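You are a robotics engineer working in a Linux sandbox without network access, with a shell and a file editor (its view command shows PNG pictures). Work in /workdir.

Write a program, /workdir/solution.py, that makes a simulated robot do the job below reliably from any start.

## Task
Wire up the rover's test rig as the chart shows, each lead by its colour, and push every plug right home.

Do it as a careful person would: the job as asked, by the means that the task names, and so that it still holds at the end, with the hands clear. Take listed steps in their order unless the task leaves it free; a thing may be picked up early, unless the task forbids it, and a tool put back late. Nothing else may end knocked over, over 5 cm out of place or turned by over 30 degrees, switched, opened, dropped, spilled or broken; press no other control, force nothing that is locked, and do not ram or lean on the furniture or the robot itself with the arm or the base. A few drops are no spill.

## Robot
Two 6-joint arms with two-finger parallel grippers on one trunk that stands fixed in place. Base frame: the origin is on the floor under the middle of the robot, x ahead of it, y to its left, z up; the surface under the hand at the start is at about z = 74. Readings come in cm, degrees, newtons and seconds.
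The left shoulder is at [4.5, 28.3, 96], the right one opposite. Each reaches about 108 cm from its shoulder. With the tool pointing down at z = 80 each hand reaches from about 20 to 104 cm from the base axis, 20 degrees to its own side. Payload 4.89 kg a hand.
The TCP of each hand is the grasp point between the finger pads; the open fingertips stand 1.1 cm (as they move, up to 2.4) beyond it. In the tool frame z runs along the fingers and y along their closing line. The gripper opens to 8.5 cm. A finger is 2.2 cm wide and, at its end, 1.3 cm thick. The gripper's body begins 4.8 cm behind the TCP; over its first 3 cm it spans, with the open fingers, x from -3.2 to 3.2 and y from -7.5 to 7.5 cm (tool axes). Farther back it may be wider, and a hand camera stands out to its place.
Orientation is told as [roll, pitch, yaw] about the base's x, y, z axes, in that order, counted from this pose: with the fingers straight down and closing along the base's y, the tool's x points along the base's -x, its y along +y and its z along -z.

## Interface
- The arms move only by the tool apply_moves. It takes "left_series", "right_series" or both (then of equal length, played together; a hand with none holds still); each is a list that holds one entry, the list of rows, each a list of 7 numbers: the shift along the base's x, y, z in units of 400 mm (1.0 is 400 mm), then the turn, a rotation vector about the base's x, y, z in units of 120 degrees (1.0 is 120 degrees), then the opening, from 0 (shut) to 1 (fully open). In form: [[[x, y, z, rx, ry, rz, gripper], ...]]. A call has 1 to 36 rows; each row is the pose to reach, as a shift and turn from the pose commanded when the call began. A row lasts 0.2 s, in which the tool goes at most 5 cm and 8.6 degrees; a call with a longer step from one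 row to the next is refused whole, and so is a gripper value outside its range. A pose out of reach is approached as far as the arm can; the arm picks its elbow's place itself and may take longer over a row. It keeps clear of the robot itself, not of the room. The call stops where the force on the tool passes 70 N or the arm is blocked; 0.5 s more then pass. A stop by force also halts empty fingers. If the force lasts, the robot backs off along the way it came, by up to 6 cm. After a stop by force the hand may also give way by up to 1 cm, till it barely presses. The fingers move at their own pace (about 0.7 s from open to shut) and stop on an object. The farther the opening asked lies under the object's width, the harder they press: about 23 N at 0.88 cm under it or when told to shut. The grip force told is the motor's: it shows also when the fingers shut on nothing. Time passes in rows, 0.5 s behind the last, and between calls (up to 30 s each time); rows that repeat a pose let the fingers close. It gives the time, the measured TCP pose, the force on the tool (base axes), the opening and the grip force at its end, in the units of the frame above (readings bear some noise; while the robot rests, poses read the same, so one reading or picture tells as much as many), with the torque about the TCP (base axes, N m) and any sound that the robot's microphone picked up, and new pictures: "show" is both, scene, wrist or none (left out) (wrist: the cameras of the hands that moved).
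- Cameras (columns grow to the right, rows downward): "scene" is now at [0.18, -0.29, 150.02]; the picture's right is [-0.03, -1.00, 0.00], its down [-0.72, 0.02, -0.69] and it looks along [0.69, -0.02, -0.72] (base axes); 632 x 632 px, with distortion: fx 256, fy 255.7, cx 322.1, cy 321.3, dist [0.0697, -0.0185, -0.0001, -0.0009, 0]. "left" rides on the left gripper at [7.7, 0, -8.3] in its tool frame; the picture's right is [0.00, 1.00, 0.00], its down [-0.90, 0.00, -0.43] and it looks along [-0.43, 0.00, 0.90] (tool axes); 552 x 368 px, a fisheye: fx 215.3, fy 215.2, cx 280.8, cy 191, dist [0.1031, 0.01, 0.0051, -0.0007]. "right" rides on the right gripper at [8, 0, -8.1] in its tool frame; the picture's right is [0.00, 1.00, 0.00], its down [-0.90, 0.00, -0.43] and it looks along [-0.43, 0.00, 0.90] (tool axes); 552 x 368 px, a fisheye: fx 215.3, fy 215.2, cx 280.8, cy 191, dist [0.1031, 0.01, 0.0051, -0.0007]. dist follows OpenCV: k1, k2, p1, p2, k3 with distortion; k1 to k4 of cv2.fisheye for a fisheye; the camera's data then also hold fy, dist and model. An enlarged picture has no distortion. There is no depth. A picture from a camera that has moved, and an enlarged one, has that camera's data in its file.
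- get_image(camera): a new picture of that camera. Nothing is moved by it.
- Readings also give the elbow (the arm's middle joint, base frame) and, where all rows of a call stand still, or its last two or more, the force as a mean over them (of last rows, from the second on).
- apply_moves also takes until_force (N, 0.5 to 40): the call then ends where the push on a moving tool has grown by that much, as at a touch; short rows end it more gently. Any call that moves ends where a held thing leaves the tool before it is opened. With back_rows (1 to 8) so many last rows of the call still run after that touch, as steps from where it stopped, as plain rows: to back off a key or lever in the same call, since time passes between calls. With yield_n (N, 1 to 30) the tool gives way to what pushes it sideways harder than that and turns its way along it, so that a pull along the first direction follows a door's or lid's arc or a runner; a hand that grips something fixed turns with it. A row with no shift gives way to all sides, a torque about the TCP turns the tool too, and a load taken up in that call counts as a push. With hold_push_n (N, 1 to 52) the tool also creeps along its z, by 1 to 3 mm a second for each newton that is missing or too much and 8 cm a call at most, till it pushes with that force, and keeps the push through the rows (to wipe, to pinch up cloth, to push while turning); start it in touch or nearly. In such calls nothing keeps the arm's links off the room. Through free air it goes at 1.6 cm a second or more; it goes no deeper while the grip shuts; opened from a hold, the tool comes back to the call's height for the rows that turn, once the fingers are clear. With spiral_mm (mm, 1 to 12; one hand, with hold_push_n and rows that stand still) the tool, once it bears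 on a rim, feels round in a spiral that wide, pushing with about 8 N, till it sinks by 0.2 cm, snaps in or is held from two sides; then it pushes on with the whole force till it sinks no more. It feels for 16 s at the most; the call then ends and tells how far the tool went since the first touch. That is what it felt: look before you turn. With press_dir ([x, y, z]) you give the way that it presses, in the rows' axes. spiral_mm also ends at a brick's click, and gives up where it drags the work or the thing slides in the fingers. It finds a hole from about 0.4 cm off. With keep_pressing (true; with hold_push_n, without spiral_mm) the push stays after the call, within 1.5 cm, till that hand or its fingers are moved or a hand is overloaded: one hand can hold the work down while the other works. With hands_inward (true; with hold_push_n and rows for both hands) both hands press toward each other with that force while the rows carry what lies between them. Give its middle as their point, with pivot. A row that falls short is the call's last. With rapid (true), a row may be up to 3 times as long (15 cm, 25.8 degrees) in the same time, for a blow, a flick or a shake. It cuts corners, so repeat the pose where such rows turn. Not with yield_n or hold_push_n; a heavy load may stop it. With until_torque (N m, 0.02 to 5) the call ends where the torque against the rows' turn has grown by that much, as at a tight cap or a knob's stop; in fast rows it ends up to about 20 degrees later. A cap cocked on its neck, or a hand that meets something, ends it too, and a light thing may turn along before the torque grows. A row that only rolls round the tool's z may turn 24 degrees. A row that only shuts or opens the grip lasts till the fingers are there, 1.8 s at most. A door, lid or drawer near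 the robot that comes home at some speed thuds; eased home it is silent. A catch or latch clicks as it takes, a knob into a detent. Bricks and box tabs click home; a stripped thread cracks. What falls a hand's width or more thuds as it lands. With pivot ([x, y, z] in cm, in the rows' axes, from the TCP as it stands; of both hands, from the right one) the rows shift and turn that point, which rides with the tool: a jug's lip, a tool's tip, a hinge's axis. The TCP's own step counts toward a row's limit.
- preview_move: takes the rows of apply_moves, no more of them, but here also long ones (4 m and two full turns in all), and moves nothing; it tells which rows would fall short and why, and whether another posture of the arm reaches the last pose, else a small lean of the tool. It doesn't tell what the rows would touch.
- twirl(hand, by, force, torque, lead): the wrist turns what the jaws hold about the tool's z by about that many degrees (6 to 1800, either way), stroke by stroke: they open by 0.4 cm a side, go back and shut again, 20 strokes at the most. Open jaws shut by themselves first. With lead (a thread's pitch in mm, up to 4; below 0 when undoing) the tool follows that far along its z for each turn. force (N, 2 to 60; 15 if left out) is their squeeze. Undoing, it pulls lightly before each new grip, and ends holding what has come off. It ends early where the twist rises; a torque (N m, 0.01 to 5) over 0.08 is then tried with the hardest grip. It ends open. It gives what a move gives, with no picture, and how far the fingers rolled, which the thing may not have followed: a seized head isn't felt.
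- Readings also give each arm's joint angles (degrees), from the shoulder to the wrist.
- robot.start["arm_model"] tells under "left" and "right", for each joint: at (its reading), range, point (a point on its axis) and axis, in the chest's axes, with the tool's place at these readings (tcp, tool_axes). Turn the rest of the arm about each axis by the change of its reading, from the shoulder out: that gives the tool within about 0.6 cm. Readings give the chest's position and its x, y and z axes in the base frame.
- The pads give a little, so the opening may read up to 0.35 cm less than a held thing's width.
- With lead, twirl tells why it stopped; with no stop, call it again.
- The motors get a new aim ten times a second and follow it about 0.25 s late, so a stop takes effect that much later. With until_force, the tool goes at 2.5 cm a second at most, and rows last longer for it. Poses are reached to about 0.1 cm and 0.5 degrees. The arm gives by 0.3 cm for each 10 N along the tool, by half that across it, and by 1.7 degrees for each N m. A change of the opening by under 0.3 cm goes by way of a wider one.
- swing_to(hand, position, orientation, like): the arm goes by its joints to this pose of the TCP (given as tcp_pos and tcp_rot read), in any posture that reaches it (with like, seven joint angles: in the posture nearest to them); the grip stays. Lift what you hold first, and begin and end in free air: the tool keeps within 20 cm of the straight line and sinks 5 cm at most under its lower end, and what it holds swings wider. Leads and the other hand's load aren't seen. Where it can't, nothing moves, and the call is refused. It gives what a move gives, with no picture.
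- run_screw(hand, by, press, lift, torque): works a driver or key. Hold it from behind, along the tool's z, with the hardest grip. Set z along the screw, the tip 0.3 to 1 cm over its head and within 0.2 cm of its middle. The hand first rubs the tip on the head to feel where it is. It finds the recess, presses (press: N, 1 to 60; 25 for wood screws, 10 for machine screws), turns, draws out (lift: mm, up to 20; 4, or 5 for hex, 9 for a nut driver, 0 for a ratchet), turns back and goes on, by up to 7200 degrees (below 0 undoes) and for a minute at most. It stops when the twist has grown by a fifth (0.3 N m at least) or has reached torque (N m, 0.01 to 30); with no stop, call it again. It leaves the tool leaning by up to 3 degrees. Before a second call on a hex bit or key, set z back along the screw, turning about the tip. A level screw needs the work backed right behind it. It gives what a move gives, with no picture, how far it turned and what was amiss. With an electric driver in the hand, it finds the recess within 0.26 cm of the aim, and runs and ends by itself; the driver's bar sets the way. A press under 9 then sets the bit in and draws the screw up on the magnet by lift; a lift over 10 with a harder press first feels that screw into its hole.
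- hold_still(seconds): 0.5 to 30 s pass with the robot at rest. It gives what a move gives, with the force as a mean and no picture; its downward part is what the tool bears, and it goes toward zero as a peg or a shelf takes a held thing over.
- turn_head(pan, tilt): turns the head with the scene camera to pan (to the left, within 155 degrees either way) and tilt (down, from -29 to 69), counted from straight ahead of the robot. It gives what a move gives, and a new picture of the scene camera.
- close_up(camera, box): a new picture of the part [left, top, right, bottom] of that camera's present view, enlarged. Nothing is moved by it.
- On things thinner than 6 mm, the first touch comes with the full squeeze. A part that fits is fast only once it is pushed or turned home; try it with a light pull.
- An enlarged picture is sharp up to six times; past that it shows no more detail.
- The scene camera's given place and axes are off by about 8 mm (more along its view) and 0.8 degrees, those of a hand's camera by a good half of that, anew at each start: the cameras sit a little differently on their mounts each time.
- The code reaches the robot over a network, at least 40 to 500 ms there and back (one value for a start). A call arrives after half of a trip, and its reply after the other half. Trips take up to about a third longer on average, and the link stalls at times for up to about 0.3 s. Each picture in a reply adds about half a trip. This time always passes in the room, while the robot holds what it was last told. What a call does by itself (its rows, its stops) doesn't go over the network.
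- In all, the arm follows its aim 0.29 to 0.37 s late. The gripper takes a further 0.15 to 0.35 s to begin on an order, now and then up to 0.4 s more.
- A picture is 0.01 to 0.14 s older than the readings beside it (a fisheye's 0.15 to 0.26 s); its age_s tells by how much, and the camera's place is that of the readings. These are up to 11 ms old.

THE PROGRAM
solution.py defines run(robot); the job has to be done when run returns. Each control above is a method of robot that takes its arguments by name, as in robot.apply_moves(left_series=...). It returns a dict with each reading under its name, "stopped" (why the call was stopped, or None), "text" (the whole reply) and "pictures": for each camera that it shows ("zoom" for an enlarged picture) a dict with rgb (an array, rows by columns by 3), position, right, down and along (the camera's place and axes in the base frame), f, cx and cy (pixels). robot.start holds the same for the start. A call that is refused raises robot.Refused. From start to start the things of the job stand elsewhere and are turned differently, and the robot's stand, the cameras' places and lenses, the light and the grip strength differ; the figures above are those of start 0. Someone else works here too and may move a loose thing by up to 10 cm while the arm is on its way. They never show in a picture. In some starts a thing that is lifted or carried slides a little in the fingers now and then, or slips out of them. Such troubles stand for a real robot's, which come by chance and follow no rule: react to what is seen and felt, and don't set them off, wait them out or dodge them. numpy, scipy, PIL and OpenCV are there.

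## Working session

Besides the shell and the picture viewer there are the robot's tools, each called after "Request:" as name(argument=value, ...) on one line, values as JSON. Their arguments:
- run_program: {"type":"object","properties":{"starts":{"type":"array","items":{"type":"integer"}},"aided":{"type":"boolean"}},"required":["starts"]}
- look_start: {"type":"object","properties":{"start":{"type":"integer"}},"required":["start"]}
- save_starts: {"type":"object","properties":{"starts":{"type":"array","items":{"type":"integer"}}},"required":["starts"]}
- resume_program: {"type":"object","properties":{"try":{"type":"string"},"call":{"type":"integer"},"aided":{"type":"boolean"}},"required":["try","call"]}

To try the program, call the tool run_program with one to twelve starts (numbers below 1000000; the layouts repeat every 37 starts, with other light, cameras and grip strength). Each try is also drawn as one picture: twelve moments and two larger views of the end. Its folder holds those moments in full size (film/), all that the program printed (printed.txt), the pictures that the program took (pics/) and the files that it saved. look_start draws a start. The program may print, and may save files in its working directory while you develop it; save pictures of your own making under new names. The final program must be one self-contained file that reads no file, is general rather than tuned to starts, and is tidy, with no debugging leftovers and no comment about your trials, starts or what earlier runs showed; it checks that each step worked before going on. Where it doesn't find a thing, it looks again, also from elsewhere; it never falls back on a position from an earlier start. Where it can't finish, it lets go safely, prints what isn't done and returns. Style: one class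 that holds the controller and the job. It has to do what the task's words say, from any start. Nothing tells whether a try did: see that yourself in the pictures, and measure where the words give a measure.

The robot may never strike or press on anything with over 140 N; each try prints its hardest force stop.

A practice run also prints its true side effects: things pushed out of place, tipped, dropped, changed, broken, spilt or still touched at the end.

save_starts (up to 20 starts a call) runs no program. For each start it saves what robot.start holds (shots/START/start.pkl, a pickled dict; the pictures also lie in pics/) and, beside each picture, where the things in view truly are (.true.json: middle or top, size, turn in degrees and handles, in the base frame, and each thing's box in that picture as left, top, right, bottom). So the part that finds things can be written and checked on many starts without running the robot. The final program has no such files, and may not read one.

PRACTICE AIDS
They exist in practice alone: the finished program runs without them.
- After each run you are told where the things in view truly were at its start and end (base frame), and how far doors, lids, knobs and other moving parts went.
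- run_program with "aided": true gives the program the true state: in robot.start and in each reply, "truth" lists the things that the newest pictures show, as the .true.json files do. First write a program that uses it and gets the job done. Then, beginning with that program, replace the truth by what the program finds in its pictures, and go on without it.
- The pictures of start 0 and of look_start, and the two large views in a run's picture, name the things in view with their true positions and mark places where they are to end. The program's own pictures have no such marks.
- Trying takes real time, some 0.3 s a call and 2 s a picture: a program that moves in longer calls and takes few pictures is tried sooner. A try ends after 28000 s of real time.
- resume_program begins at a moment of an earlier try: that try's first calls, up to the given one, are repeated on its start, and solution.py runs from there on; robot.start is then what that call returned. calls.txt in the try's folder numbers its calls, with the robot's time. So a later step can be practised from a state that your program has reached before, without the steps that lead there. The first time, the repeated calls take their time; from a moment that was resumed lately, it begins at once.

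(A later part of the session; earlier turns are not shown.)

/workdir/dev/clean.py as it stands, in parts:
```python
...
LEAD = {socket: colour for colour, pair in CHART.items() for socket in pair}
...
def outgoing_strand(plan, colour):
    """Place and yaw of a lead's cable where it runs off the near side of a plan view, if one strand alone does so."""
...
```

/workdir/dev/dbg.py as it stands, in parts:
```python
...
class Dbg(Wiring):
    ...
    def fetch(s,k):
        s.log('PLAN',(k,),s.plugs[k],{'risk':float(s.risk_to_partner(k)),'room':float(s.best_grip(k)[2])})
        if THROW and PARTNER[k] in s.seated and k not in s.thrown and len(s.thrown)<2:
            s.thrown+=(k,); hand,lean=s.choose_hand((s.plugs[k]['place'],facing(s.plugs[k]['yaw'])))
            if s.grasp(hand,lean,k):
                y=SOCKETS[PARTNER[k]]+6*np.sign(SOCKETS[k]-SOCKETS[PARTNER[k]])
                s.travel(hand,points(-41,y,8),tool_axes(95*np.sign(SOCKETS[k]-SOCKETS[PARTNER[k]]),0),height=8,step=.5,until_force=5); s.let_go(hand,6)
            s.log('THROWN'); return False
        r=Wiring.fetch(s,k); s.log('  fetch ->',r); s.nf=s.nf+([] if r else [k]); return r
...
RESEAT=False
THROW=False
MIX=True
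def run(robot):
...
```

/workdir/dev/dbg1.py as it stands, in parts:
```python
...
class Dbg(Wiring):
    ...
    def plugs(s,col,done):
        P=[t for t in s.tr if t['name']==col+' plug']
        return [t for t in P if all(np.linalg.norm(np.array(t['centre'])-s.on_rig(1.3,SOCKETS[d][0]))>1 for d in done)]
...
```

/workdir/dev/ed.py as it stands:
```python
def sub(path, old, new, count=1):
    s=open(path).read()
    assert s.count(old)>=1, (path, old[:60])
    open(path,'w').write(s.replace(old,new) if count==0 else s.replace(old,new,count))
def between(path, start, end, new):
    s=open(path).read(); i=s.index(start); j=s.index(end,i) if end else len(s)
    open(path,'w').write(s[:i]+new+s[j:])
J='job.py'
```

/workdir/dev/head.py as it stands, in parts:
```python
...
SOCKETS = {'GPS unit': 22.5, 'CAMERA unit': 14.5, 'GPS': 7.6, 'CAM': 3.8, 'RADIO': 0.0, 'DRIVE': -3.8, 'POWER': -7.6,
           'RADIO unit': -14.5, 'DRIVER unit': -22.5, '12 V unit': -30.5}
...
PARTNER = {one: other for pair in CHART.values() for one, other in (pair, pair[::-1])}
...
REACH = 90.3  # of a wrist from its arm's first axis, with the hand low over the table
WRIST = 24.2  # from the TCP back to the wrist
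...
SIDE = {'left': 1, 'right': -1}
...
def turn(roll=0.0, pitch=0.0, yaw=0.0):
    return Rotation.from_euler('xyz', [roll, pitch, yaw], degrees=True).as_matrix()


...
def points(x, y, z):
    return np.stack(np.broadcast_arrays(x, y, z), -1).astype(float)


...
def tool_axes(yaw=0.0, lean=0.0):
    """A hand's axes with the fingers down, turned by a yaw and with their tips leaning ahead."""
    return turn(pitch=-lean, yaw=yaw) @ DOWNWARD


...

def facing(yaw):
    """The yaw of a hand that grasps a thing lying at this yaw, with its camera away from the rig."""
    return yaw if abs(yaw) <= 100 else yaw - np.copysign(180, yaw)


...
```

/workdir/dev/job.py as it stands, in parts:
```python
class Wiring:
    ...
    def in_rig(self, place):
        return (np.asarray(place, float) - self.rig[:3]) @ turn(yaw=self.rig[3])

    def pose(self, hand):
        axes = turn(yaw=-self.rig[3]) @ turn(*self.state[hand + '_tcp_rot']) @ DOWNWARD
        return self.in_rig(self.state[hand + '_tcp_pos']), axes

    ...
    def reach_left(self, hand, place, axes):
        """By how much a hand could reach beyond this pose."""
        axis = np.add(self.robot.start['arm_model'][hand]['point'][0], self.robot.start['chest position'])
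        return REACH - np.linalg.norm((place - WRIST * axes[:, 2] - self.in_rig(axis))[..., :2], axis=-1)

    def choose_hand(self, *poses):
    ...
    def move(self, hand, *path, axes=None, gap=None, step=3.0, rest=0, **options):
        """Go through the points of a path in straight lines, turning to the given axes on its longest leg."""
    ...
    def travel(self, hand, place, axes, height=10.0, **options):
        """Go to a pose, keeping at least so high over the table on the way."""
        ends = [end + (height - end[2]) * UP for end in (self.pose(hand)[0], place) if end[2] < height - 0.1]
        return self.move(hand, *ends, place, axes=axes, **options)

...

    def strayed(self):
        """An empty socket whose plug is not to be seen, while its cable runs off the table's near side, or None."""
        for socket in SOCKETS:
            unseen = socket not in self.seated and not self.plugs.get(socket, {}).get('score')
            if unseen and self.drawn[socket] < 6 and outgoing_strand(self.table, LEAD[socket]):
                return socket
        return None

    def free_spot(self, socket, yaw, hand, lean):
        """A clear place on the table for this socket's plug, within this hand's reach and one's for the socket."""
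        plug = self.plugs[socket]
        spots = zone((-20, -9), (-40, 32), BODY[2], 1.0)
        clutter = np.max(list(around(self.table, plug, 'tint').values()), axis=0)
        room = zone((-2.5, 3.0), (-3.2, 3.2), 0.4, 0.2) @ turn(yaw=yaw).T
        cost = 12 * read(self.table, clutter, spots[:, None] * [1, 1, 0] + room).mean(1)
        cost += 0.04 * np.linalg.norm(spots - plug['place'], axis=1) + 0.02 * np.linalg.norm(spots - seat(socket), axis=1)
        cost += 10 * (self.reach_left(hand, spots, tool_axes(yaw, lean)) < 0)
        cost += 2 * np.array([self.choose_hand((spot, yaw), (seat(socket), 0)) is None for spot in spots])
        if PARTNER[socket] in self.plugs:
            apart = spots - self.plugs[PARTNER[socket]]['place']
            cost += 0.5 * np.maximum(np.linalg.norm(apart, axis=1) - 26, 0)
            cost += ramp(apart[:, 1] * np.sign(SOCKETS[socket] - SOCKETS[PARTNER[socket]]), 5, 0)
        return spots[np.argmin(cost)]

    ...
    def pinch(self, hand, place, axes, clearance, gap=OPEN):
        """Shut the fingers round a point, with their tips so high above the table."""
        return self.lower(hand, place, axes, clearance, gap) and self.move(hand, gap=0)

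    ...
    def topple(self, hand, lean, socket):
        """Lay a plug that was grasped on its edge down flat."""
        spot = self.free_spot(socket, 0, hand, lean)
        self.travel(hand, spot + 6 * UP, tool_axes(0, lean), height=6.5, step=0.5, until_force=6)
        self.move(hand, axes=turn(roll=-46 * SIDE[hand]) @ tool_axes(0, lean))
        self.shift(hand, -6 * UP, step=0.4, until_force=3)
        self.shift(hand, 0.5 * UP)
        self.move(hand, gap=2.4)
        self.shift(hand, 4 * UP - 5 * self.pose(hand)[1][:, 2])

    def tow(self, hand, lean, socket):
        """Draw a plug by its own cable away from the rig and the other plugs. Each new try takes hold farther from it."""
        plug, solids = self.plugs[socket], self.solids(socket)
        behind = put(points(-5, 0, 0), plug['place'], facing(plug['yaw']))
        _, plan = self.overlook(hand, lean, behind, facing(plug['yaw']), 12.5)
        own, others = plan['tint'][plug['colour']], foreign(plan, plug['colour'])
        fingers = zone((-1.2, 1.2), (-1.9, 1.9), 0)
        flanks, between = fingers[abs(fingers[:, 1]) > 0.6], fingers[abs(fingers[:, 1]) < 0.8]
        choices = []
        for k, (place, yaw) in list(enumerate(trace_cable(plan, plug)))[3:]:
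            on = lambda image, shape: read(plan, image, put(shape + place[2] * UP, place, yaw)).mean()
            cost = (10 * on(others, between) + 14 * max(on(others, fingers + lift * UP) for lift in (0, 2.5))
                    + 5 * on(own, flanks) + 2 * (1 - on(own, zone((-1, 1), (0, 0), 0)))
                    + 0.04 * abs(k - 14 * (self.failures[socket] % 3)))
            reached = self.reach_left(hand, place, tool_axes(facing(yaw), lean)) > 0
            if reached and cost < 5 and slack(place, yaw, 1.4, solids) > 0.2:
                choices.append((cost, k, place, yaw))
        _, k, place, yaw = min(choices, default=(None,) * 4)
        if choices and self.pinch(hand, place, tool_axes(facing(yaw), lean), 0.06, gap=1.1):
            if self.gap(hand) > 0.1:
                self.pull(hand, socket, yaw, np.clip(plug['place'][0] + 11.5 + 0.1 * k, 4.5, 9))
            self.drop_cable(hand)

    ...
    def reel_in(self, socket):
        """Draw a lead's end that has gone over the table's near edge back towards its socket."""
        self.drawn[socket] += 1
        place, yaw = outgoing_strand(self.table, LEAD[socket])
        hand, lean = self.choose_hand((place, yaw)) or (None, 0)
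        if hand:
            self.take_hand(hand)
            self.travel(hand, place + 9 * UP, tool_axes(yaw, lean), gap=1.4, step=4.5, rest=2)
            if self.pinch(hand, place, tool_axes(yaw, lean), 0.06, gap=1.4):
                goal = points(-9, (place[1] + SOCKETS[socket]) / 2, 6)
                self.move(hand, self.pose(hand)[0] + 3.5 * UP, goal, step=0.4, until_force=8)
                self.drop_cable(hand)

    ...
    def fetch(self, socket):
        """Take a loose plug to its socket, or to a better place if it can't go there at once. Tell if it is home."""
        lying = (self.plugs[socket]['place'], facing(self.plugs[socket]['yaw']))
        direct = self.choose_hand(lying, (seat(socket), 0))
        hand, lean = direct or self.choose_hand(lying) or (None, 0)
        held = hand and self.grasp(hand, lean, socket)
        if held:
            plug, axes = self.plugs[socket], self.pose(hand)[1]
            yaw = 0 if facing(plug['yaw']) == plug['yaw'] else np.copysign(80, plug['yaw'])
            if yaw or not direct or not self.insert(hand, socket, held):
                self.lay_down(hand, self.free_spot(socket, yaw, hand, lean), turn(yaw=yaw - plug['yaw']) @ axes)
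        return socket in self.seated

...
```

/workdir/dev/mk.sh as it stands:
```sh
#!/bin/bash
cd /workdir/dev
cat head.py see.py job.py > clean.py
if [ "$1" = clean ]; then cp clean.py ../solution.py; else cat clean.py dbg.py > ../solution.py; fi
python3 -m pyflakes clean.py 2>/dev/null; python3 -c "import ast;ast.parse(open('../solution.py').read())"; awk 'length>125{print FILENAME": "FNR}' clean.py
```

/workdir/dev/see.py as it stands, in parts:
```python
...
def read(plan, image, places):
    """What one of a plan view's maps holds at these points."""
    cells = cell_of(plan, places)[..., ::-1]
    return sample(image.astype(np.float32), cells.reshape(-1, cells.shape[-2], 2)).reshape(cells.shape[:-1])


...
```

View /workdir/dev/o.png

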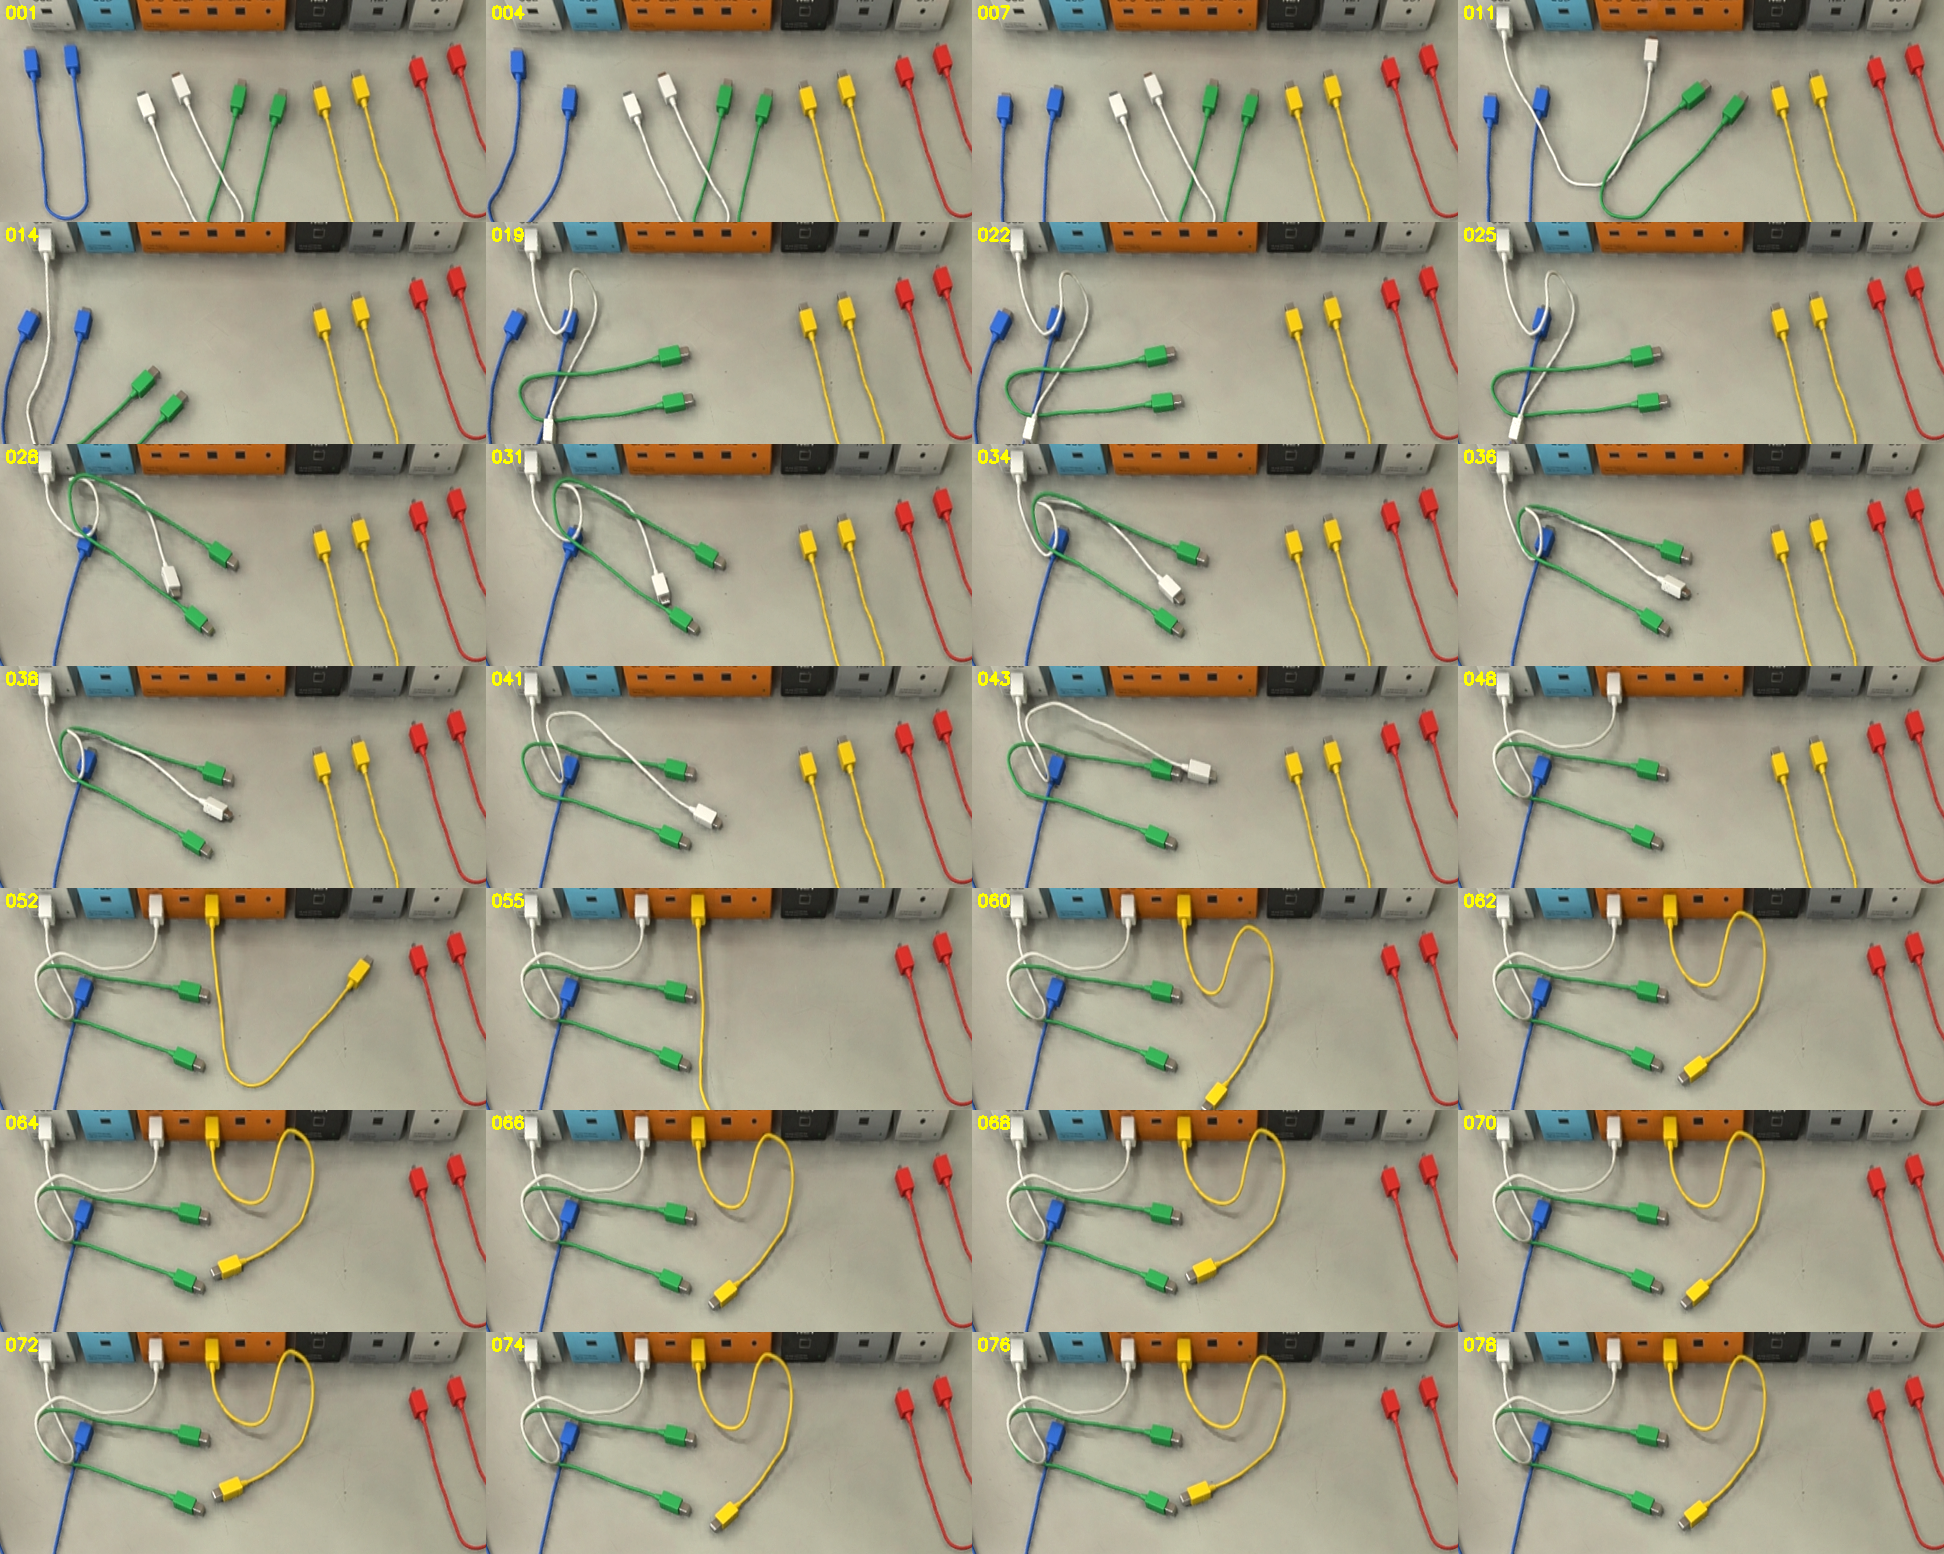

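```bash
cd /workdir/runs && grep -c TOPPLE 01[5-9]*/log.txt 02[01]*/log.txt | grep -v ':0'; sed -n '/pic 140 survey/,/pic 146 survey/p' 023_start120/log.txt | cut -c1-250 | tail -n +3; grep -l NOSNAP /dev/null; grep -c 'press_home.*False' 019*/log.txt 02*/log.txt | grep -v ':0'
```

```text
1540 c621 PLAN (POWER) r[-15.38 -26.62] y15 s0.85 {risk:0.00 room:1.75}
1545 c623    pic 141 hover
1545 c623      fit_plug fit0.72 [ 0.04 -0.04 -0.   -0.   -0.   -1.2 ]
1545 c623   hover right 0 r[-15.31 -26.46] y17 s0.92 err[ 0.05  0.05 -0.03] tyaw17 tilt90 {}  grip [-0.12  0.    0.  ] 16.80 1.83
1559 c629   pinch right [-15.42 -26.49   0.65] R[ 0.   0.  16.8] 0.14 -> True 1.79 [-15.39 -26.52   2.51]
1559 c630    pic 142 grasp
1559 c630      fit_plug fit0.90 [ 0.06  0.04 -0.   -0.    0.   -0.  ]
1559 c630      fit_plug fit0.92 [ 0.09  0.04 -0.01 -0.    1.5  -0.  ]
1559 c630   refit ([-0.15  0.04  1.86] R[0. 0. 0.]) err[ 0.1   0.08 -0.13] tyaw17 tilt90
1577 c636    pic 143 insert
1577 c636      fit_plug fit0.81 [-0.07 -0.01  0.   -0.    0.   -0.  ]
1577 c636      fit_plug fit0.81 [-0.03 -0.01 -0.06 -0.   -1.35  0.  ]
1577 c636   refit ([-0.09  0.03  1.86] R[-0.  0. -0.]) err[0.13 0.07 0.  ] tyaw-0 tilt94
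1577 c636      find_socket [0.   0.   0.05]
1588 c641      mv r {until_force:16} ([-1.67 -7.65  4.59] R[0.2 0.2 0. ]) F [-0.9  0.4 -3.1] gap 1.79 stopped in row 12 (right hand): the force on the tool changed by as much as was asked; the commanded pose now 
1590 c642      mv r {until_force:19.10} ([-1.66 -7.64  4.6 ] R[-0.   0.4  0. ]) F [-0.8  0.3 -2.7] gap 1.79 stopped in row 7 (right hand): the force on the tool changed by as much as was asked; the commanded pose now l
1595 c645      mv r {until_force:26} ([-1.64 -7.64  4.61] R[-0.1  0.4  0. ]) F [-0.5 -0.1 -3.4] gap 1.79 stopped in row 10 (right hand): the force on the tool changed by as much as was asked; the commanded pose now 
1601 c648      mv r {until_force:31.70} ([-1.63 -7.64  4.59] R[ 0.1  0.1 -0.3]) F [-5.3  -1.19  0.5 ] gap 1.79 stopped in row 11 (right hand): the force on the tool changed by as much as was asked; the commanded pose now 
1604 c650   press_home right -> False 1.79 [-1.64 -7.65  4.59]
1612 c656    pic 144 insert
1612 c656      fit_plug fit0.81 [ 0.04 -0.02 -0.   -0.   -0.    0.  ]
1612 c656      fit_plug fit0.82 [ 0.04 -0.02  0.01 -0.   -0.39  0.  ]
1612 c656   refit ([-0.13  0.01  1.86] R[-0.  0. -0.]) err[ 0.11 -0.03 -0.02] tyaw-0 tilt93
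1612 c656      find_socket [ 0.   -0.01  0.06]
1628 c661      mv r {hold_push_n:17 spiral_mm:5} ([-1.62 -7.63  4.67] R[-0.1  1.6  0.2]) F [-1.8 -0.6 -0.1] gap 1.79 stopped in row 3 (right hand): it sank and bears again, or is held from two sides; the commanded pose is now t
1630 c662      mv r {until_force:18.20} ([-1.62 -7.63  4.67] R[-0.1  1.5  0.1]) F [-3.  -0.9  2.9] gap 1.79 stopped in row 6 (right hand): the force on the tool changed by as much as was asked; the commanded pose now l
1634 c664      mv r {until_force:25.30} ([-1.61 -7.63  4.68] R[-0.2  1.9  0.2]) F [-0.3 -0.3 -0.5] gap 1.79 stopped in row 9 (right hand): the force on the tool changed by as much as was asked; the commanded pose now l
1637 c665      mv r {until_force:31.70} ([-1.59 -7.63  4.7 ] R[-0.2  2.1  0.3]) F [-3.5 -0.5  1.2] gap 1.79 stopped in row 11 (right hand): the force on the tool changed by as much as was asked; the commanded pose now 
1640 c667   press_home right -> False 1.79 [-1.6  -7.63  4.69]
1646 c672    pic 145 insert
1646 c672      fit_plug fit0.82 [-0.05  0.01 -0.   -0.   -0.   -0.  ]
1646 c672      fit_plug fit0.83 [ 0.03  0.   -0.11  0.   -1.71  0.  ]
1646 c672   refit ([-0.07  0.01  1.86] R[-0.  0.  0.]) err[ 0.06  0.03 -0.07] tyaw-0 tilt93
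1646 c672      find_socket [ 0.   -0.01  0.01]
1663 c676      mv r {hold_push_n:17 spiral_mm:5} ([-1.58 -7.63  4.7 ] R[-0.   2.3 -0.1]) F [-2.2 -0.3  0.6] gap 1.79 stopped in row 3 (right hand): it sank and bears again, or is held from two sides; the commanded pose is now t
1665 c677      mv r {until_force:17.80} ([-1.57 -7.63  4.71] R[ 0.   2.4 -0.1]) F [-1.  -0.5 -0.3] gap 1.79 stopped in row 7 (right hand): the force on the tool changed by as much as was asked; the commanded pose now l
1668 c678      mv r {until_force:25.00} ([-1.56 -7.62  4.71] R[ 0.   2.4 -0.1]) F [-1.3 -0.8  1.1] gap 1.79 stopped in row 8 (right hand): the force on the tool changed by as much as was asked; the commanded pose now l
1670 c679      mv r {until_force:30.70} ([-1.53 -7.62  4.76] R[-0.1  2.6  0. ]) F [-5.2  -1.29  4.2 ] gap 1.79 stopped in row 9 (right hand): the force on the tool changed by as much as was asked; the commanded pose now l heard: snap
1672 c680   press_home right -> True 1.79 [-1.54 -7.63  4.76]
1680 c682   fetch -> True
1684 c684    pic 146 survey
019_start82/log.txt:4
020_start49/log.txt:4
020_start50/log.txt:3
023_start119/log.txt:3
023_start120/log.txt:2
```

```bash
cd /workdir/runs && for r in 019_start82 020_start49 020_start50 023_start119; do echo == $r; grep -E 'PLAN|refit|press_home|fetch ->' $r/log.txt | awk '/PLAN/{buf=""} {buf=buf"\n"$0} /press_home.*False/{bad=1} /fetch ->/{if(bad)print buf; bad=0}' | cut -c1-130; done
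```

```text
== 019_start82

 111 c57 PLAN (DRIVE) g[-7.62 -1.38] y21 s0.78 {risk:0.00 room:2.21}
 126 c66   refit ([-0.08 -0.03  1.89] R[0. 0. 0.]) err[ 0.06  0.01 -0.08] tyaw20 tilt90
 135 c71   refit ([ 0.05 -0.04  2.85] R[-0.  -7.9  0. ]) err[ 0.13 -0.02 -0.23] tyaw-0 tilt101
 158 c84   press_home left -> False 1.79 [-1.22 -3.72  5.42]
 163 c88   refit ([ 0.05 -0.01  2.85] R[-0.  -7.9  0. ]) err[ 0.17 -0.03 -0.07] tyaw-0 tilt94
 184 c97   press_home left -> False 1.79 [-1.23 -3.75  5.57]
 190 c103   refit ([ 0.09 -0.02  2.86] R[-0.  -7.9  0. ]) err[ 0.14 -0.02 -0.09] tyaw-0 tilt91
 209 c113   press_home left -> False 1.79 [-1.19 -3.8   5.63]
 216 c119   refit ([ 0.13 -0.03  2.86] R[-0.  -7.9  0. ]) err[ 0.06 -0.06 -0.11] tyaw1 tilt90
 250 c129   press_home left -> False 1.79 [-1.18 -3.66  5.65]
 268 c135   fetch -> False
== 020_start49

 460 c241 PLAN (GPS unit) w[-11.5   13.75] y30 s0.89 {risk:0.00 room:4.70}
 483 c258   refit ([0.19 0.04 1.74] R[ 0.  -7.9 -0. ]) err[ 0.1   0.14 -0.15] tyaw30 tilt96
 499 c265   refit ([0.26 0.02 1.75] R[ 0.  -7.9 -0. ]) err[ 0.04  0.03 -0.21] tyaw-0 tilt88
 518 c275   press_home left -> False 1.81 [-1.12 22.48  4.5 ]
 522 c279   refit ([0.22 0.03 1.75] R[ 0.  -7.9 -0. ]) err[ 0.03  0.05 -0.15] tyaw1 tilt87
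 550 c291   press_home left -> False 1.81 [-1.15 22.47  4.54]
 556 c297   refit ([0.21 0.06 1.75] R[ 0.  -7.9 -0. ]) err[ 0.03  0.1  -0.15] tyaw-0 tilt87
 582 c309   press_home left -> False 1.81 [-1.13 22.43  4.56]
 588 c315   refit ([0.22 0.04 1.75] R[ 0.  -7.9 -0. ]) err[ 0.06  0.08 -0.21] tyaw-0 tilt87
 620 c324   press_home left -> False 1.81 [-1.11 22.46  4.48]
 642 c330   fetch -> False
== 020_start50

 795 c346 PLAN (DRIVER unit) g[-7.88 -6.5 ] y-3 s0.82 {risk:2.97 room:1.73}
 825 c363   refit ([-0.12 -0.05  2.12] R[0. 0. 0.]) err[ 0.05 -0.06 -0.08] tyaw-3 tilt89
 842 c368   refit ([-0.53  0.02  2.67] R[-0.   4.8 -0. ]) err[ 0.38 -0.05 -0.1 ] tyaw-0 tilt111
 861 c379   refit ([-0.5   0.01  2.67] R[-0.   4.8 -0. ]) err[ 0.34  0.02 -0.08] tyaw1 tilt116
 899 c389   press_home right -> False 1.79 [ -2.26 -22.43   4.51]
 908 c395   refit ([-0.51 -0.    2.67] R[-0.   4.8 -0. ]) err[ 0.32  0.02 -0.16] tyaw-0 tilt116
 947 c406   press_home right -> False 1.79 [ -2.93 -22.85   6.07]
 955 c412   refit ([-0.45  0.01  2.67] R[-0.   4.8 -0. ]) err[ 0.29  0.01 -0.09] tyaw-0 tilt117
 993 c422   press_home right -> False 1.79 [ -2.88 -22.78   6.13]
1014 c428   fetch -> False
== 023_start119

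2237 c1010 PLAN (GPS unit) w[-9.75 14.38] y42 s0.57 {risk:0.00 room:2.28}
2263 c1026   refit ([0.62 0.03 2.23] R[ 0.   7.6 -0. ]) err[ 0.    0.07 -0.02] tyaw41 tilt83
2277 c1032   refit ([ 0.61 -0.05  2.23] R[ 0.   7.6 -0. ]) err[ 0.09 -0.04 -0.01] tyaw-1 tilt90
2293 c1043   refit ([ 0.55 -0.01  2.24] R[ 0.   7.6 -0. ]) err[ 0.15  0.   -0.08] tyaw0 tilt90
2318 c1055   press_home left -> False 1.83 [-1.12 22.56  5.25]
2324 c1061   refit ([ 0.58 -0.03  2.24] R[ 0.   7.6 -0. ]) err[ 0.13  0.01 -0.04] tyaw0 tilt91
2348 c1072   press_home left -> False 1.83 [-1.16 22.51  5.25]
2355 c1078   refit ([ 0.61 -0.03  2.23] R[ 0.   7.6 -0. ]) err[ 0.19 -0.06 -0.09] tyaw0 tilt90
2374 c1086   press_home left -> False 1.83 [-1.15 22.57  5.25]
2394 c1092   fetch -> False
```

```bash
cd /workdir/dev && python3 - <<'E'
exec(open('ed.py').read())
sub('head.py' if 'def facing' in open('head.py').read() else 'see.py','''def facing(yaw):
    """The yaw of a hand that grasps a thing lying at this yaw, with its camera away from the rig."""
    return yaw if abs(yaw) <= 100 else yaw - np.copysign(180, yaw)
''','''def heading(axes):
    return np.degrees(np.arctan2(-axes[0, 1], axes[1, 1]))


def facing(yaw, most=150):
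    """The yaw of a hand that grasps a thing lying at this yaw: from behind, unless it would have to turn too far."""
    return yaw if abs(yaw) <= most else yaw - np.copysign(180, yaw)
''')
sub(J,'''        """By how much a hand could reach beyond this pose."""
        axis = np.add(self.robot.start['arm_model'][hand]['point'][0], self.robot.start['chest position'])
        return REACH - np.linalg.norm((place - WRIST * axes[:, 2] - self.in_rig(axis))[..., :2], axis=-1)
''','''        """By how many cm a hand could reach beyond this pose, or by how many degrees turn beyond it."""
        axis = np.add(self.robot.start['arm_model'][hand]['point'][0], self.robot.start['chest position'])
        x, y, _ = np.transpose(place - WRIST * axes[:, 2] - self.in_rig(axis))
        return np.minimum(REACH - np.hypot(x, y), 160 - abs(heading(axes) - np.degrees(np.arctan2(y, x))))
''')
sub(J,'''        ends = [end + (height''','''        if abs(heading(axes) - heading(self.pose(hand)[1])) > 170:
            self.move(hand, axes=tool_axes())
        ends = [end + (height''')
sub(J,"self.move(hand, axes=turn(roll=-46 * SIDE[hand]) @ tool_axes(0, lean))","self.move(hand, axes=turn(roll=46 * (-1)**self.failures[socket]) @ tool_axes(0, lean))")
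sub(J,'''"""Lay a plug that was grasped on its edge down flat."""''','''"""Lay a plug that was grasped on its edge down flat, each time the other way, as its cable may twist it back."""''')
sub(J,"reached = self.reach_left(hand, place, tool_axes(facing(yaw), lean)) > 0","reached = self.reach_left(hand, place, tool_axes(facing(yaw, 100), lean)) > 0")
sub(J,"if choices and self.pinch(hand, place, tool_axes(facing(yaw), lean), 0.06, gap=1.1):","if choices and self.pinch(hand, place, tool_axes(facing(yaw, 100), lean), 0.06, gap=1.1):")
sub(J,"np.copysign(80, plug['yaw'])","np.copysign(55, plug['yaw'])")
sub(J,"goal = points(-9, (place[1] + SOCKETS[socket]) / 2, 6)","goal = points(-12, SOCKETS[PARTNER[socket]] + np.copysign(17, SOCKETS[socket] - SOCKETS[PARTNER[socket]]), 6)")
sub(J,"not self.plugs.get(socket, {}).get('score')","self.plugs.get(socket, {}).get('score', 0) < 0.6")
sub('dbg.py',"len(s.thrown)<2","len(s.thrown)<1 and len(s.seated)>=2*(int(s.robot.start['right_tcp_pos'][0]*100)%5)")
sub('dbg.py',"THROW=False\nMIX=True","THROW=True\nMIX=False")
E
./mk.sh; grep -n "def reel_in" -A14 job.py
```

```text
443:    def reel_in(self, socket):
444-        """Draw a lead's end that has gone over the table's near edge back towards its socket."""
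445-        self.drawn[socket] += 1
446-        place, yaw = outgoing_strand(self.table, LEAD[socket])
447-        hand, lean = self.choose_hand((place, yaw)) or (None, 0)
448-        if hand:
449-            self.take_hand(hand)
450-            self.travel(hand, place + 9 * UP, tool_axes(yaw, lean), gap=1.4, step=4.5, rest=2)
451-            if self.pinch(hand, place, tool_axes(yaw, lean), 0.06, gap=1.4):
452-                goal = points(-12, SOCKETS[PARTNER[socket]] + np.copysign(17, SOCKETS[socket] - SOCKETS[PARTNER[socket]]), 6)
453-                self.move(hand, self.pose(hand)[0] + 3.5 * UP, goal, step=0.4, until_force=8)
454-                self.drop_cable(hand)
455-
456-    def pull(self, hand, socket, yaw, length):
457-        """Pull a pinched cable that lies at this yaw backward, and aside to where its plug has room."""
```

```bash
cd /workdir/dev && python3 - <<'E'
exec(open('ed.py').read())
between(J,"    def strayed(self):","    def free_spot",'''    def strayed(self):
        """An empty socket whose lead runs from its other socket off the table's near side, or None."""
        for socket in map(PARTNER.get, sorted(self.seated)):
            unseen = socket not in self.seated and self.plugs.get(socket, {}).get('score', 0) < 0.6
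            if unseen and self.drawn[socket] < 6 and outgoing_strand(self.table, LEAD[socket]):
                return socket
        return None

''')
sub(J,'''                goal = points(-12, SOCKETS[PARTNER[socket]] + np.copysign(17, SOCKETS[socket] - SOCKETS[PARTNER[socket]]), 6)
''','''                root = SOCKETS[PARTNER[socket]]
                goal = points(-12, root + np.copysign(17, SOCKETS[socket] - root), 6)
''')
E
./mk.sh
```

```text
(no output)
```

Request:
run_program(starts=[113,111,115,117,119,120,123,87], aided=true)

```text
start 113: the program ran to its end; ended at 1142 s after 541 calls; force stops 0; side effects: none; picture: runs/024_start113/film.png
truly, at the start (base frame, cm): white lead middle [60.7, 11.8, 74.3]; white plug middle [73.4, 11.4, 74.6], turned -105.0 degrees; white plug middle [72.0, 5.9, 74.6], turned -105.0 degrees; blue lead middle [56.9, 19.9, 74.3]; blue plug middle [69.1, 23.6, 74.6], turned -86.0 degrees; blue plug middle [69.5, 18.0, 74.6], turned -86.0 degrees; yellow lead middle [59.5, -15.7, 74.3]; yellow plug middle [71.4, -13.6, 74.6], turned -80.0 degrees; yellow plug middle [72.4, -19.1, 74.6], turned -80.0 degrees; green lead middle [57.5, 0.1, 74.3]; green plug middle [70.1, -3.0, 74.6], turned -116.0 degrees; green plug middle [67.6, -8.0, 74.6], turned -116.0 degrees; red lead middle [55.1, -27.9, 74.3]; red plug middle [65.3, -20.1, 74.7], turned -66.0 degrees; red plug middle [67.7, -25.2, 74.6], turned -65.0 degrees
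truly, at the end (base frame, cm): white lead middle [66.3, 14.6, 75.3]; white plug middle [78.0, 24.0, 76.8], turned -90.0 degrees; white plug middle [77.9, 9.1, 76.8], turned -90.0 degrees; blue lead middle [65.8, 11.6, 75.4]; blue plug middle [77.9, 16.0, 76.8], turned -90.0 degrees; blue plug middle [77.9, 5.3, 76.8], turned -90.0 degrees; yellow lead middle [75.9, -9.5, 76.3]; yellow plug middle [78.1, 1.5, 76.8], turned -90.0 degrees; yellow plug middle [77.9, -13.2, 76.9], turned 95.0 degrees; green lead middle [66.3, -11.6, 75.3]; green plug middle [78.1, -2.3, 76.8], turned -90.0 degrees; green plug middle [78.1, -21.0, 76.8], turned -90.0 degrees; red lead middle [66.7, -17.8, 75.2]; red plug middle [77.7, -6.3, 76.6], turned -85.0 degrees; red plug middle [78.0, -29.0, 76.8], turned -90.0 degrees
stress False throw True
All ten plugs are home.
t=1142 ['RADIO unit']

start 111: the program ran to its end; ended at 1122 s after 545 calls; force stops 0; side effects: none; picture: runs/024_start111/film.png
truly, at the start (base frame, cm): white lead middle [64.0, 4.8, 74.3]; white plug middle [75.2, 10.8, 74.6], turned -75.0 degrees; white plug middle [76.7, 5.4, 74.6], turned -75.0 degrees; blue lead middle [58.8, 17.6, 74.3]; blue plug middle [70.7, 22.2, 74.6], turned -82.0 degrees; blue plug middle [71.5, 16.6, 74.6], turned -82.0 degrees; yellow lead middle [62.9, -18.2, 74.3]; yellow plug middle [74.4, -12.3, 74.6], turned -76.0 degrees; yellow plug middle [75.8, -17.8, 74.6], turned -76.0 degrees; green lead middle [63.9, -5.0, 74.3]; green plug middle [75.9, -0.1, 74.6], turned -81.0 degrees; green plug middle [76.9, -5.7, 74.6], turned -81.0 degrees; red lead middle [64.9, -31.2, 74.3]; red plug middle [75.4, -24.0, 74.6], turned -68.0 degrees;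 red plug middle [77.5, -29.2, 74.6], turned -68.0 degrees
truly, at the end (base frame, cm): white lead middle [71.1, 13.2, 75.7]; white plug middle [82.9, 24.0, 76.8], turned -90.0 degrees; white plug middle [55.2, 13.3, 74.6], turned -114.0 degrees; blue lead middle [70.7, 10.6, 75.5]; blue plug middle [82.9, 16.0, 76.8], turned -90.0 degrees; blue plug middle [82.9, 5.3, 76.8], turned -90.0 degrees; yellow lead middle [71.2, -6.8, 75.3]; yellow plug middle [83.1, 1.5, 76.8], turned -90.0 degrees; yellow plug middle [83.1, -13.0, 76.8], turned -90.0 degrees; green lead middle [71.5, -10.3, 75.4]; green plug middle [83.2, -2.3, 76.8], turned -90.0 degrees; green plug middle [83.1, -21.0, 76.8], turned -90.0 degrees; red lead middle [71.8, -17.5, 75.4]; red plug middle [83.0, -6.1, 76.8], turned -90.0 degrees; red plug middle [83.0, -29.0, 76.8], turned -90.0 degrees
stress False throw True
Not done: white lead in GPS
t=1122 ['GPS', 'GPS', 'GPS', 'GPS', 'GPS', 'GPS', 'GPS', 'GPS', 'GPS', 'GPS', 'GPS']

start 115: the program ran to its end; ended at 1187 s after 566 calls; force stops 0; side effects: none; picture: runs/024_start115/film.png
truly, at the start (base frame, cm): white lead middle [58.2, 8.3, 74.4]; white plug middle [68.2, 15.9, 74.6], turned -69.0 degrees; white plug middle [70.8, 11.0, 74.6], turned -67.0 degrees; blue lead middle [62.2, 27.9, 74.3]; blue plug middle [74.4, 31.9, 74.6], turned -84.0 degrees; blue plug middle [74.9, 26.3, 74.6], turned -84.0 degrees; yellow lead middle [58.0, -14.8, 74.3]; yellow plug middle [69.3, -8.6, 74.6], turned -74.0 degrees; yellow plug middle [70.9, -14.0, 74.6], turned -74.0 degrees; green lead middle [56.7, 3.3, 74.4]; green plug middle [69.6, 3.0, 74.6], turned -102.0 degrees; green plug middle [68.3, -2.5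, 74.6], turned -105.0 degrees; red lead middle [62.3, -28.7, 74.3]; red plug middle [73.2, -22.1, 74.6], turned -72.0 degrees; red plug middle [75.0, -27.4, 74.6], turned -72.0 degrees
truly, at the end (base frame, cm): white lead middle [66.2, 19.8, 75.3]; white plug middle [77.9, 29.0, 76.8], turned -90.0 degrees; white plug middle [77.9, 14.1, 76.8], turned -90.0 degrees; blue lead middle [65.8, 16.7, 75.4]; blue plug middle [77.9, 21.0, 76.8], turned -90.0 degrees; blue plug middle [78.0, 10.3, 76.8], turned -90.0 degrees; yellow lead middle [66.0, -0.6, 75.2]; yellow plug middle [78.2, 6.5, 76.8], turned -90.0 degrees; yellow plug middle [78.1, -8.0, 76.8], turned -90.0 degrees; green lead middle [74.5, -2.2, 75.8]; green plug middle [78.1, 2.7, 76.8], turned 90.0 degrees; green plug middle [78.1, -16.0, 76.8], turned -90.0 degrees; red lead middle [66.8, -12.5, 75.4]; red plug middle [78.0, -1.1, 76.8], turned -90.0 degrees; red plug middle [78.0, -24.0, 76.8], turned -90.0 degrees
stress False throw True
All ten plugs are home.
t=1187 ['DRIVE']

start 117: the program ran to its end; ended at 1179 s after 543 calls; force stops 0; side effects: none; picture: runs/024_start117/film.png
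truly, at the start (base frame, cm): white lead middle [56.6, 2.1, 74.3]; white plug middle [69.2, 3.7, 74.6], turned -96.0 degrees; white plug middle [68.6, -1.9, 74.6], turned -96.0 degrees; blue lead middle [55.0, 16.1, 74.3]; blue plug middle [67.7, 14.5, 74.6], turned -110.0 degrees; blue plug middle [65.8, 9.2, 74.6], turned -110.0 degrees; yellow lead middle [54.3, -26.0, 74.3]; yellow plug middle [66.6, -22.1, 74.6], turned -85.0 degrees; yellow plug middle [67.1, -27.6, 74.6], turned -85.0 degrees; green lead middle [56.7, -10.1, 74.3]; green plug middle [69.0, -6.0, 74.6], turned -84.0 degrees; green plug middle [69.6, -11.6, 74.6], turned -84.0 degrees; red lead middle [57.2, -40.1, 74.3]; red plug middle [69.5, -36.9, 74.6], turned -88.0 degrees; red plug middle [69.7, -42.5, 74.6], turned -88.0 degrees
truly, at the end (base frame, cm): white lead middle [61.0, 6.3, 75.2]; white plug middle [72.9, 14.0, 76.8], turned -90.0 degrees; white plug middle [73.0, -0.8, 76.8], turned -90.0 degrees; blue lead middle [61.3, 2.6, 75.7]; blue plug middle [72.9, 6.0, 76.8], turned -90.0 degrees; blue plug middle [73.0, -4.6, 76.8], turned -90.0 degrees; yellow lead middle [61.1, -16.6, 75.4]; yellow plug middle [73.1, -8.5, 76.8], turned -90.0 degrees; yellow plug middle [73.2, -23.0, 76.8], turned -90.0 degrees; green lead middle [61.8, -19.5, 75.3]; green plug middle [73.1, -12.2, 76.8], turned -90.0 degrees; green plug middle [73.2, -31.0, 76.8], turned -90.0 degrees; red lead middle [61.8, -27.4, 75.5]; red plug middle [73.0, -16.1, 76.8], turned -90.0 degrees; red plug middle [73.0, -39.0, 76.9], turned -90.0 degrees
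stress False throw True
All ten plugs are home.
t=1179 ['CAMERA unit']

start 119: the program ran to its end; ended at 1132 s after 521 calls; force stops 0; side effects: none; picture: runs/024_start119/film.png
truly, at the start (base frame, cm): white lead middle [60.3, 21.9, 74.3]; white plug middle [73.1, 22.1, 74.6], turned -101.0 degrees; white plug middle [72.0, 16.6, 74.6], turned -101.0 degrees; blue lead middle [60.9, 33.6, 74.3]; blue plug middle [73.6, 32.1, 74.6], turned -109.0 degrees; blue plug middle [71.8, 26.8, 74.6], turned -109.0 degrees; yellow lead middle [62.0, 2.3, 74.3]; yellow plug middle [74.5, -1.1, 74.6], turned -118.0 degrees; yellow plug middle [71.9, -6.1, 74.6], turned -118.0 degrees; green lead middle [59.2, 10.7, 74.3]; green plug middle [72.2, 10.3, 74.6], turned -104.0 degrees; green plug middle [70.8, 4.9, 74.6], turned -104.0 degrees; red lead middle [58.3, -15.6, 74.3]; red plug middle [71.1, -16.4, 74.6], turned -106.0 degrees; red plug middle [69.5, -21.8, 74.6], turned -106.0 degrees
truly, at the end (base frame, cm): white lead middle [66.2, 24.8, 75.3]; white plug middle [77.9, 34.0, 76.8], turned -90.0 degrees; white plug middle [77.9, 19.1, 76.8], turned -90.0 degrees; blue lead middle [65.8, 21.7, 75.4]; blue plug middle [77.9, 26.0, 76.8], turned -90.0 degrees; blue plug middle [77.9, 15.3, 76.8], turned -90.0 degrees; yellow lead middle [66.1, 3.2, 75.3]; yellow plug middle [78.1, 11.5, 76.8], turned -90.0 degrees; yellow plug middle [78.1, -3.0, 76.8], turned -90.0 degrees; green lead middle [66.5, -0.3, 75.4]; green plug middle [78.1, 7.7, 76.8], turned -90.0 degrees; green plug middle [78.1, -11.0, 76.8], turned -90.0 degrees; red lead middle [75.0, -10.9, 76.5]; red plug middle [78.0, 3.9, 76.8], turned -90.0 degrees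; red plug middle [78.0, -19.0, 76.8], turned 90.0 degrees
stress False throw True
All ten plugs are home.
t=1132 ['12 V unit']

start 120: the program ran to its end; ended at 1405 s after 592 calls; force stops 0; side effects: none; picture: runs/024_start120/film.png
truly, at the start (base frame, cm): white lead middle [61.4, 18.9, 74.4]; white plug middle [73.9, 15.0, 74.6], turned -118.0 degrees; white plug middle [70.4, 10.4, 74.6], turned -117.0 degrees; blue lead middle [57.4, 23.4, 74.3]; blue plug middle [69.8, 26.8, 74.6], turned -87.0 degrees; blue plug middle [69.9, 21.8, 74.7], turned -85.0 degrees; yellow lead middle [66.7, -8.3, 74.3]; yellow plug middle [79.0, -4.4, 74.6], turned -85.0 degrees; yellow plug middle [79.5, -10.0, 74.6], turned -85.0 degrees; green lead middle [66.0, 4.2, 74.3]; green plug middle [78.2, 9.5, 74.6], turned -89.0 degrees; green plug middle [78.3, 3.9, 74.6], turned -89.0 degrees; red lead middle [57.2, -24.8, 74.3]; red plug middle [69.0, -19.8, 74.6], turned -80.0 degrees; red plug middle [70.0, -25.3, 74.6], turned -80.0 degrees
truly, at the end (base frame, cm): white lead middle [71.2, 19.8, 75.3]; white plug middle [82.9, 29.0, 76.8], turned -90.0 degrees; white plug middle [82.9, 14.1, 76.8], turned -90.0 degrees; blue lead middle [70.8, 16.8, 75.5]; blue plug middle [82.9, 21.0, 76.8], turned -90.0 degrees; blue plug middle [82.9, 10.3, 76.8], turned -90.0 degrees; yellow lead middle [71.3, -2.3, 75.4]; yellow plug middle [83.1, 6.5, 76.8], turned -90.0 degrees; yellow plug middle [83.1, -8.0, 76.8], turned -90.0 degrees; green lead middle [71.4, -6.0, 75.4]; green plug middle [83.1, 2.7, 76.8], turned -90.0 degrees; green plug middle [83.1, -16.0, 76.8], turned -90.0 degrees; red lead middle [80.0, -15.7, 76.5]; red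 plug middle [83.0, -1.1, 76.8], turned -90.0 degrees; red plug middle [83.0, -24.0, 76.8], turned 90.0 degrees
stress False throw True
All ten plugs are home.
t=1404 ['12 V unit', 'CAM', 'CAM', 'CAM']

start 123: the program ran to its end; ended at 3843 s after 1637 calls; force stops 0; side effects: none; picture: runs/024_start123/film.png
truly, at the start (base frame, cm): white lead middle [57.0, -2.4, 74.3]; white plug middle [66.4, 6.5, 74.6], turned -59.0 degrees; white plug middle [68.8, 1.4, 74.6], turned -61.0 degrees; blue lead middle [54.5, 19.6, 74.3]; blue plug middle [67.2, 20.1, 74.6], turned -100.0 degrees; blue plug middle [66.2, 14.6, 74.6], turned -100.0 degrees; yellow lead middle [56.8, -23.6, 74.4]; yellow plug middle [67.1, -15.8, 74.6], turned -68.0 degrees; yellow plug middle [69.3, -20.8, 74.6], turned -70.0 degrees; green lead middle [60.1, -9.5, 74.4]; green plug middle [72.0, -4.0, 74.6], turned -73.0 degrees; green plug middle [72.8, -9.5, 74.6], turned -80.0 degrees; red lead middle [56.3, -27.5, 74.5]; red plug middle [69.1, -28.4, 74.6], turned -106.0 degrees; red plug middle [67.3, -33.8, 74.6], turned -102.0 degrees
truly, at the end (base frame, cm): white lead middle [66.3, 9.7, 75.3]; white plug middle [77.9, 19.0, 76.8], turned -90.0 degrees; white plug middle [77.9, 4.1, 76.8], turned -90.0 degrees; blue lead middle [65.8, 6.6, 75.4]; blue plug middle [77.9, 11.0, 76.8], turned -90.0 degrees; blue plug middle [77.9, 0.3, 76.8], turned -90.0 degrees; yellow lead middle [67.8, -12.5, 75.5]; yellow plug middle [78.1, -3.5, 76.8], turned -90.0 degrees; yellow plug middle [78.1, -18.0, 76.8], turned -90.0 degrees; green lead middle [74.7, -15.2, 76.1]; green plug middle [78.2, -7.3, 76.8], turned 90.0 degrees; green plug middle [78.1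, -26.0, 76.8], turned -90.0 degrees; red lead middle [71.8, -19.2, 76.2]; red plug middle [74.0, -15.7, 75.3], turned -78.0 degrees; red plug middle [78.0, -34.0, 76.8], turned -91.0 degrees
stress False throw True
Not done: red lead in POWER
t=3842 ['DRIVE', 'RADIO unit', '12 V unit', '12 V unit', '12 V unit', 'POWER', 'POWER', 'POWER', 'POWER', 'POWER', 'POWER', 'POWER', 'POWER', 'POWER', 'POWER', 'POWER', 'POWER', '12 V unit']

start 87: the program ran to its end; ended at 1655 s after 683 calls; force stops 0; side effects: none; picture: runs/024_start87/film.png
truly, at the start (base frame, cm): white lead middle [62.9, 10.7, 74.3]; white plug middle [75.6, 13.4, 74.6], turned -97.0 degrees; white plug middle [74.9, 7.8, 74.6], turned -97.0 degrees; blue lead middle [53.9, 10.2, 74.2]; blue plug middle [65.7, 15.0, 74.6], turned -80.0 degrees; blue plug middle [66.6, 9.5, 74.6], turned -80.0 degrees; yellow lead middle [66.9, -15.9, 74.4]; yellow plug middle [77.8, -10.0, 74.6], turned -75.0 degrees; yellow plug middle [79.9, -14.0, 74.6], turned -74.0 degrees; green lead middle [64.7, -0.8, 74.3]; green plug middle [77.6, 0.9, 74.6], turned -95.0 degrees; green plug middle [77.1, -4.7, 74.6], turned -95.0 degrees; red lead middle [66.3, -21.5, 74.3]; red plug middle [79.1, -21.6, 74.6], turned -102.0 degrees; red plug middle [77.8, -27.0, 74.6], turned -103.0 degrees
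truly, at the end (base frame, cm): white lead middle [71.0, 15.6, 75.5]; white plug middle [83.0, 24.0, 76.8], turned -90.0 degrees; white plug middle [82.9, 9.1, 76.8], turned -90.0 degrees; blue lead middle [70.8, 11.6, 75.3]; blue plug middle [82.9, 16.0, 76.8], turned -90.0 degrees; blue plug middle [82.9, 5.3, 76.8], turned -90.0 degrees; yellow lead middle [74.8, -8.6, 75.8]; yellow plug middle [83.1, 1.5, 76.8], turned -90.0 degrees; yellow plug middle [83.1, -13.0, 76.8], turned -90.0 degrees; green lead middle [71.6, -10.2, 75.1]; green plug middle [83.1, -2.3, 76.8], turned -90.0 degrees; green plug middle [83.1, -21.0, 76.8], turned -90.0 degrees; red lead middle [72.6, -15.9, 75.0]; red plug middle [83.0, -6.1, 76.8], turned -90.0 degrees; red plug middle [83.0, -29.0, 76.8], turned -90.0 degrees
stress False throw True
All ten plugs are home.
t=1654 ['RADIO unit', 'RADIO unit', 'RADIO unit', 'RADIO unit', 'RADIO unit', 'RADIO unit', 'POWER', 'POWER', 'POWER', 'POWER']
```

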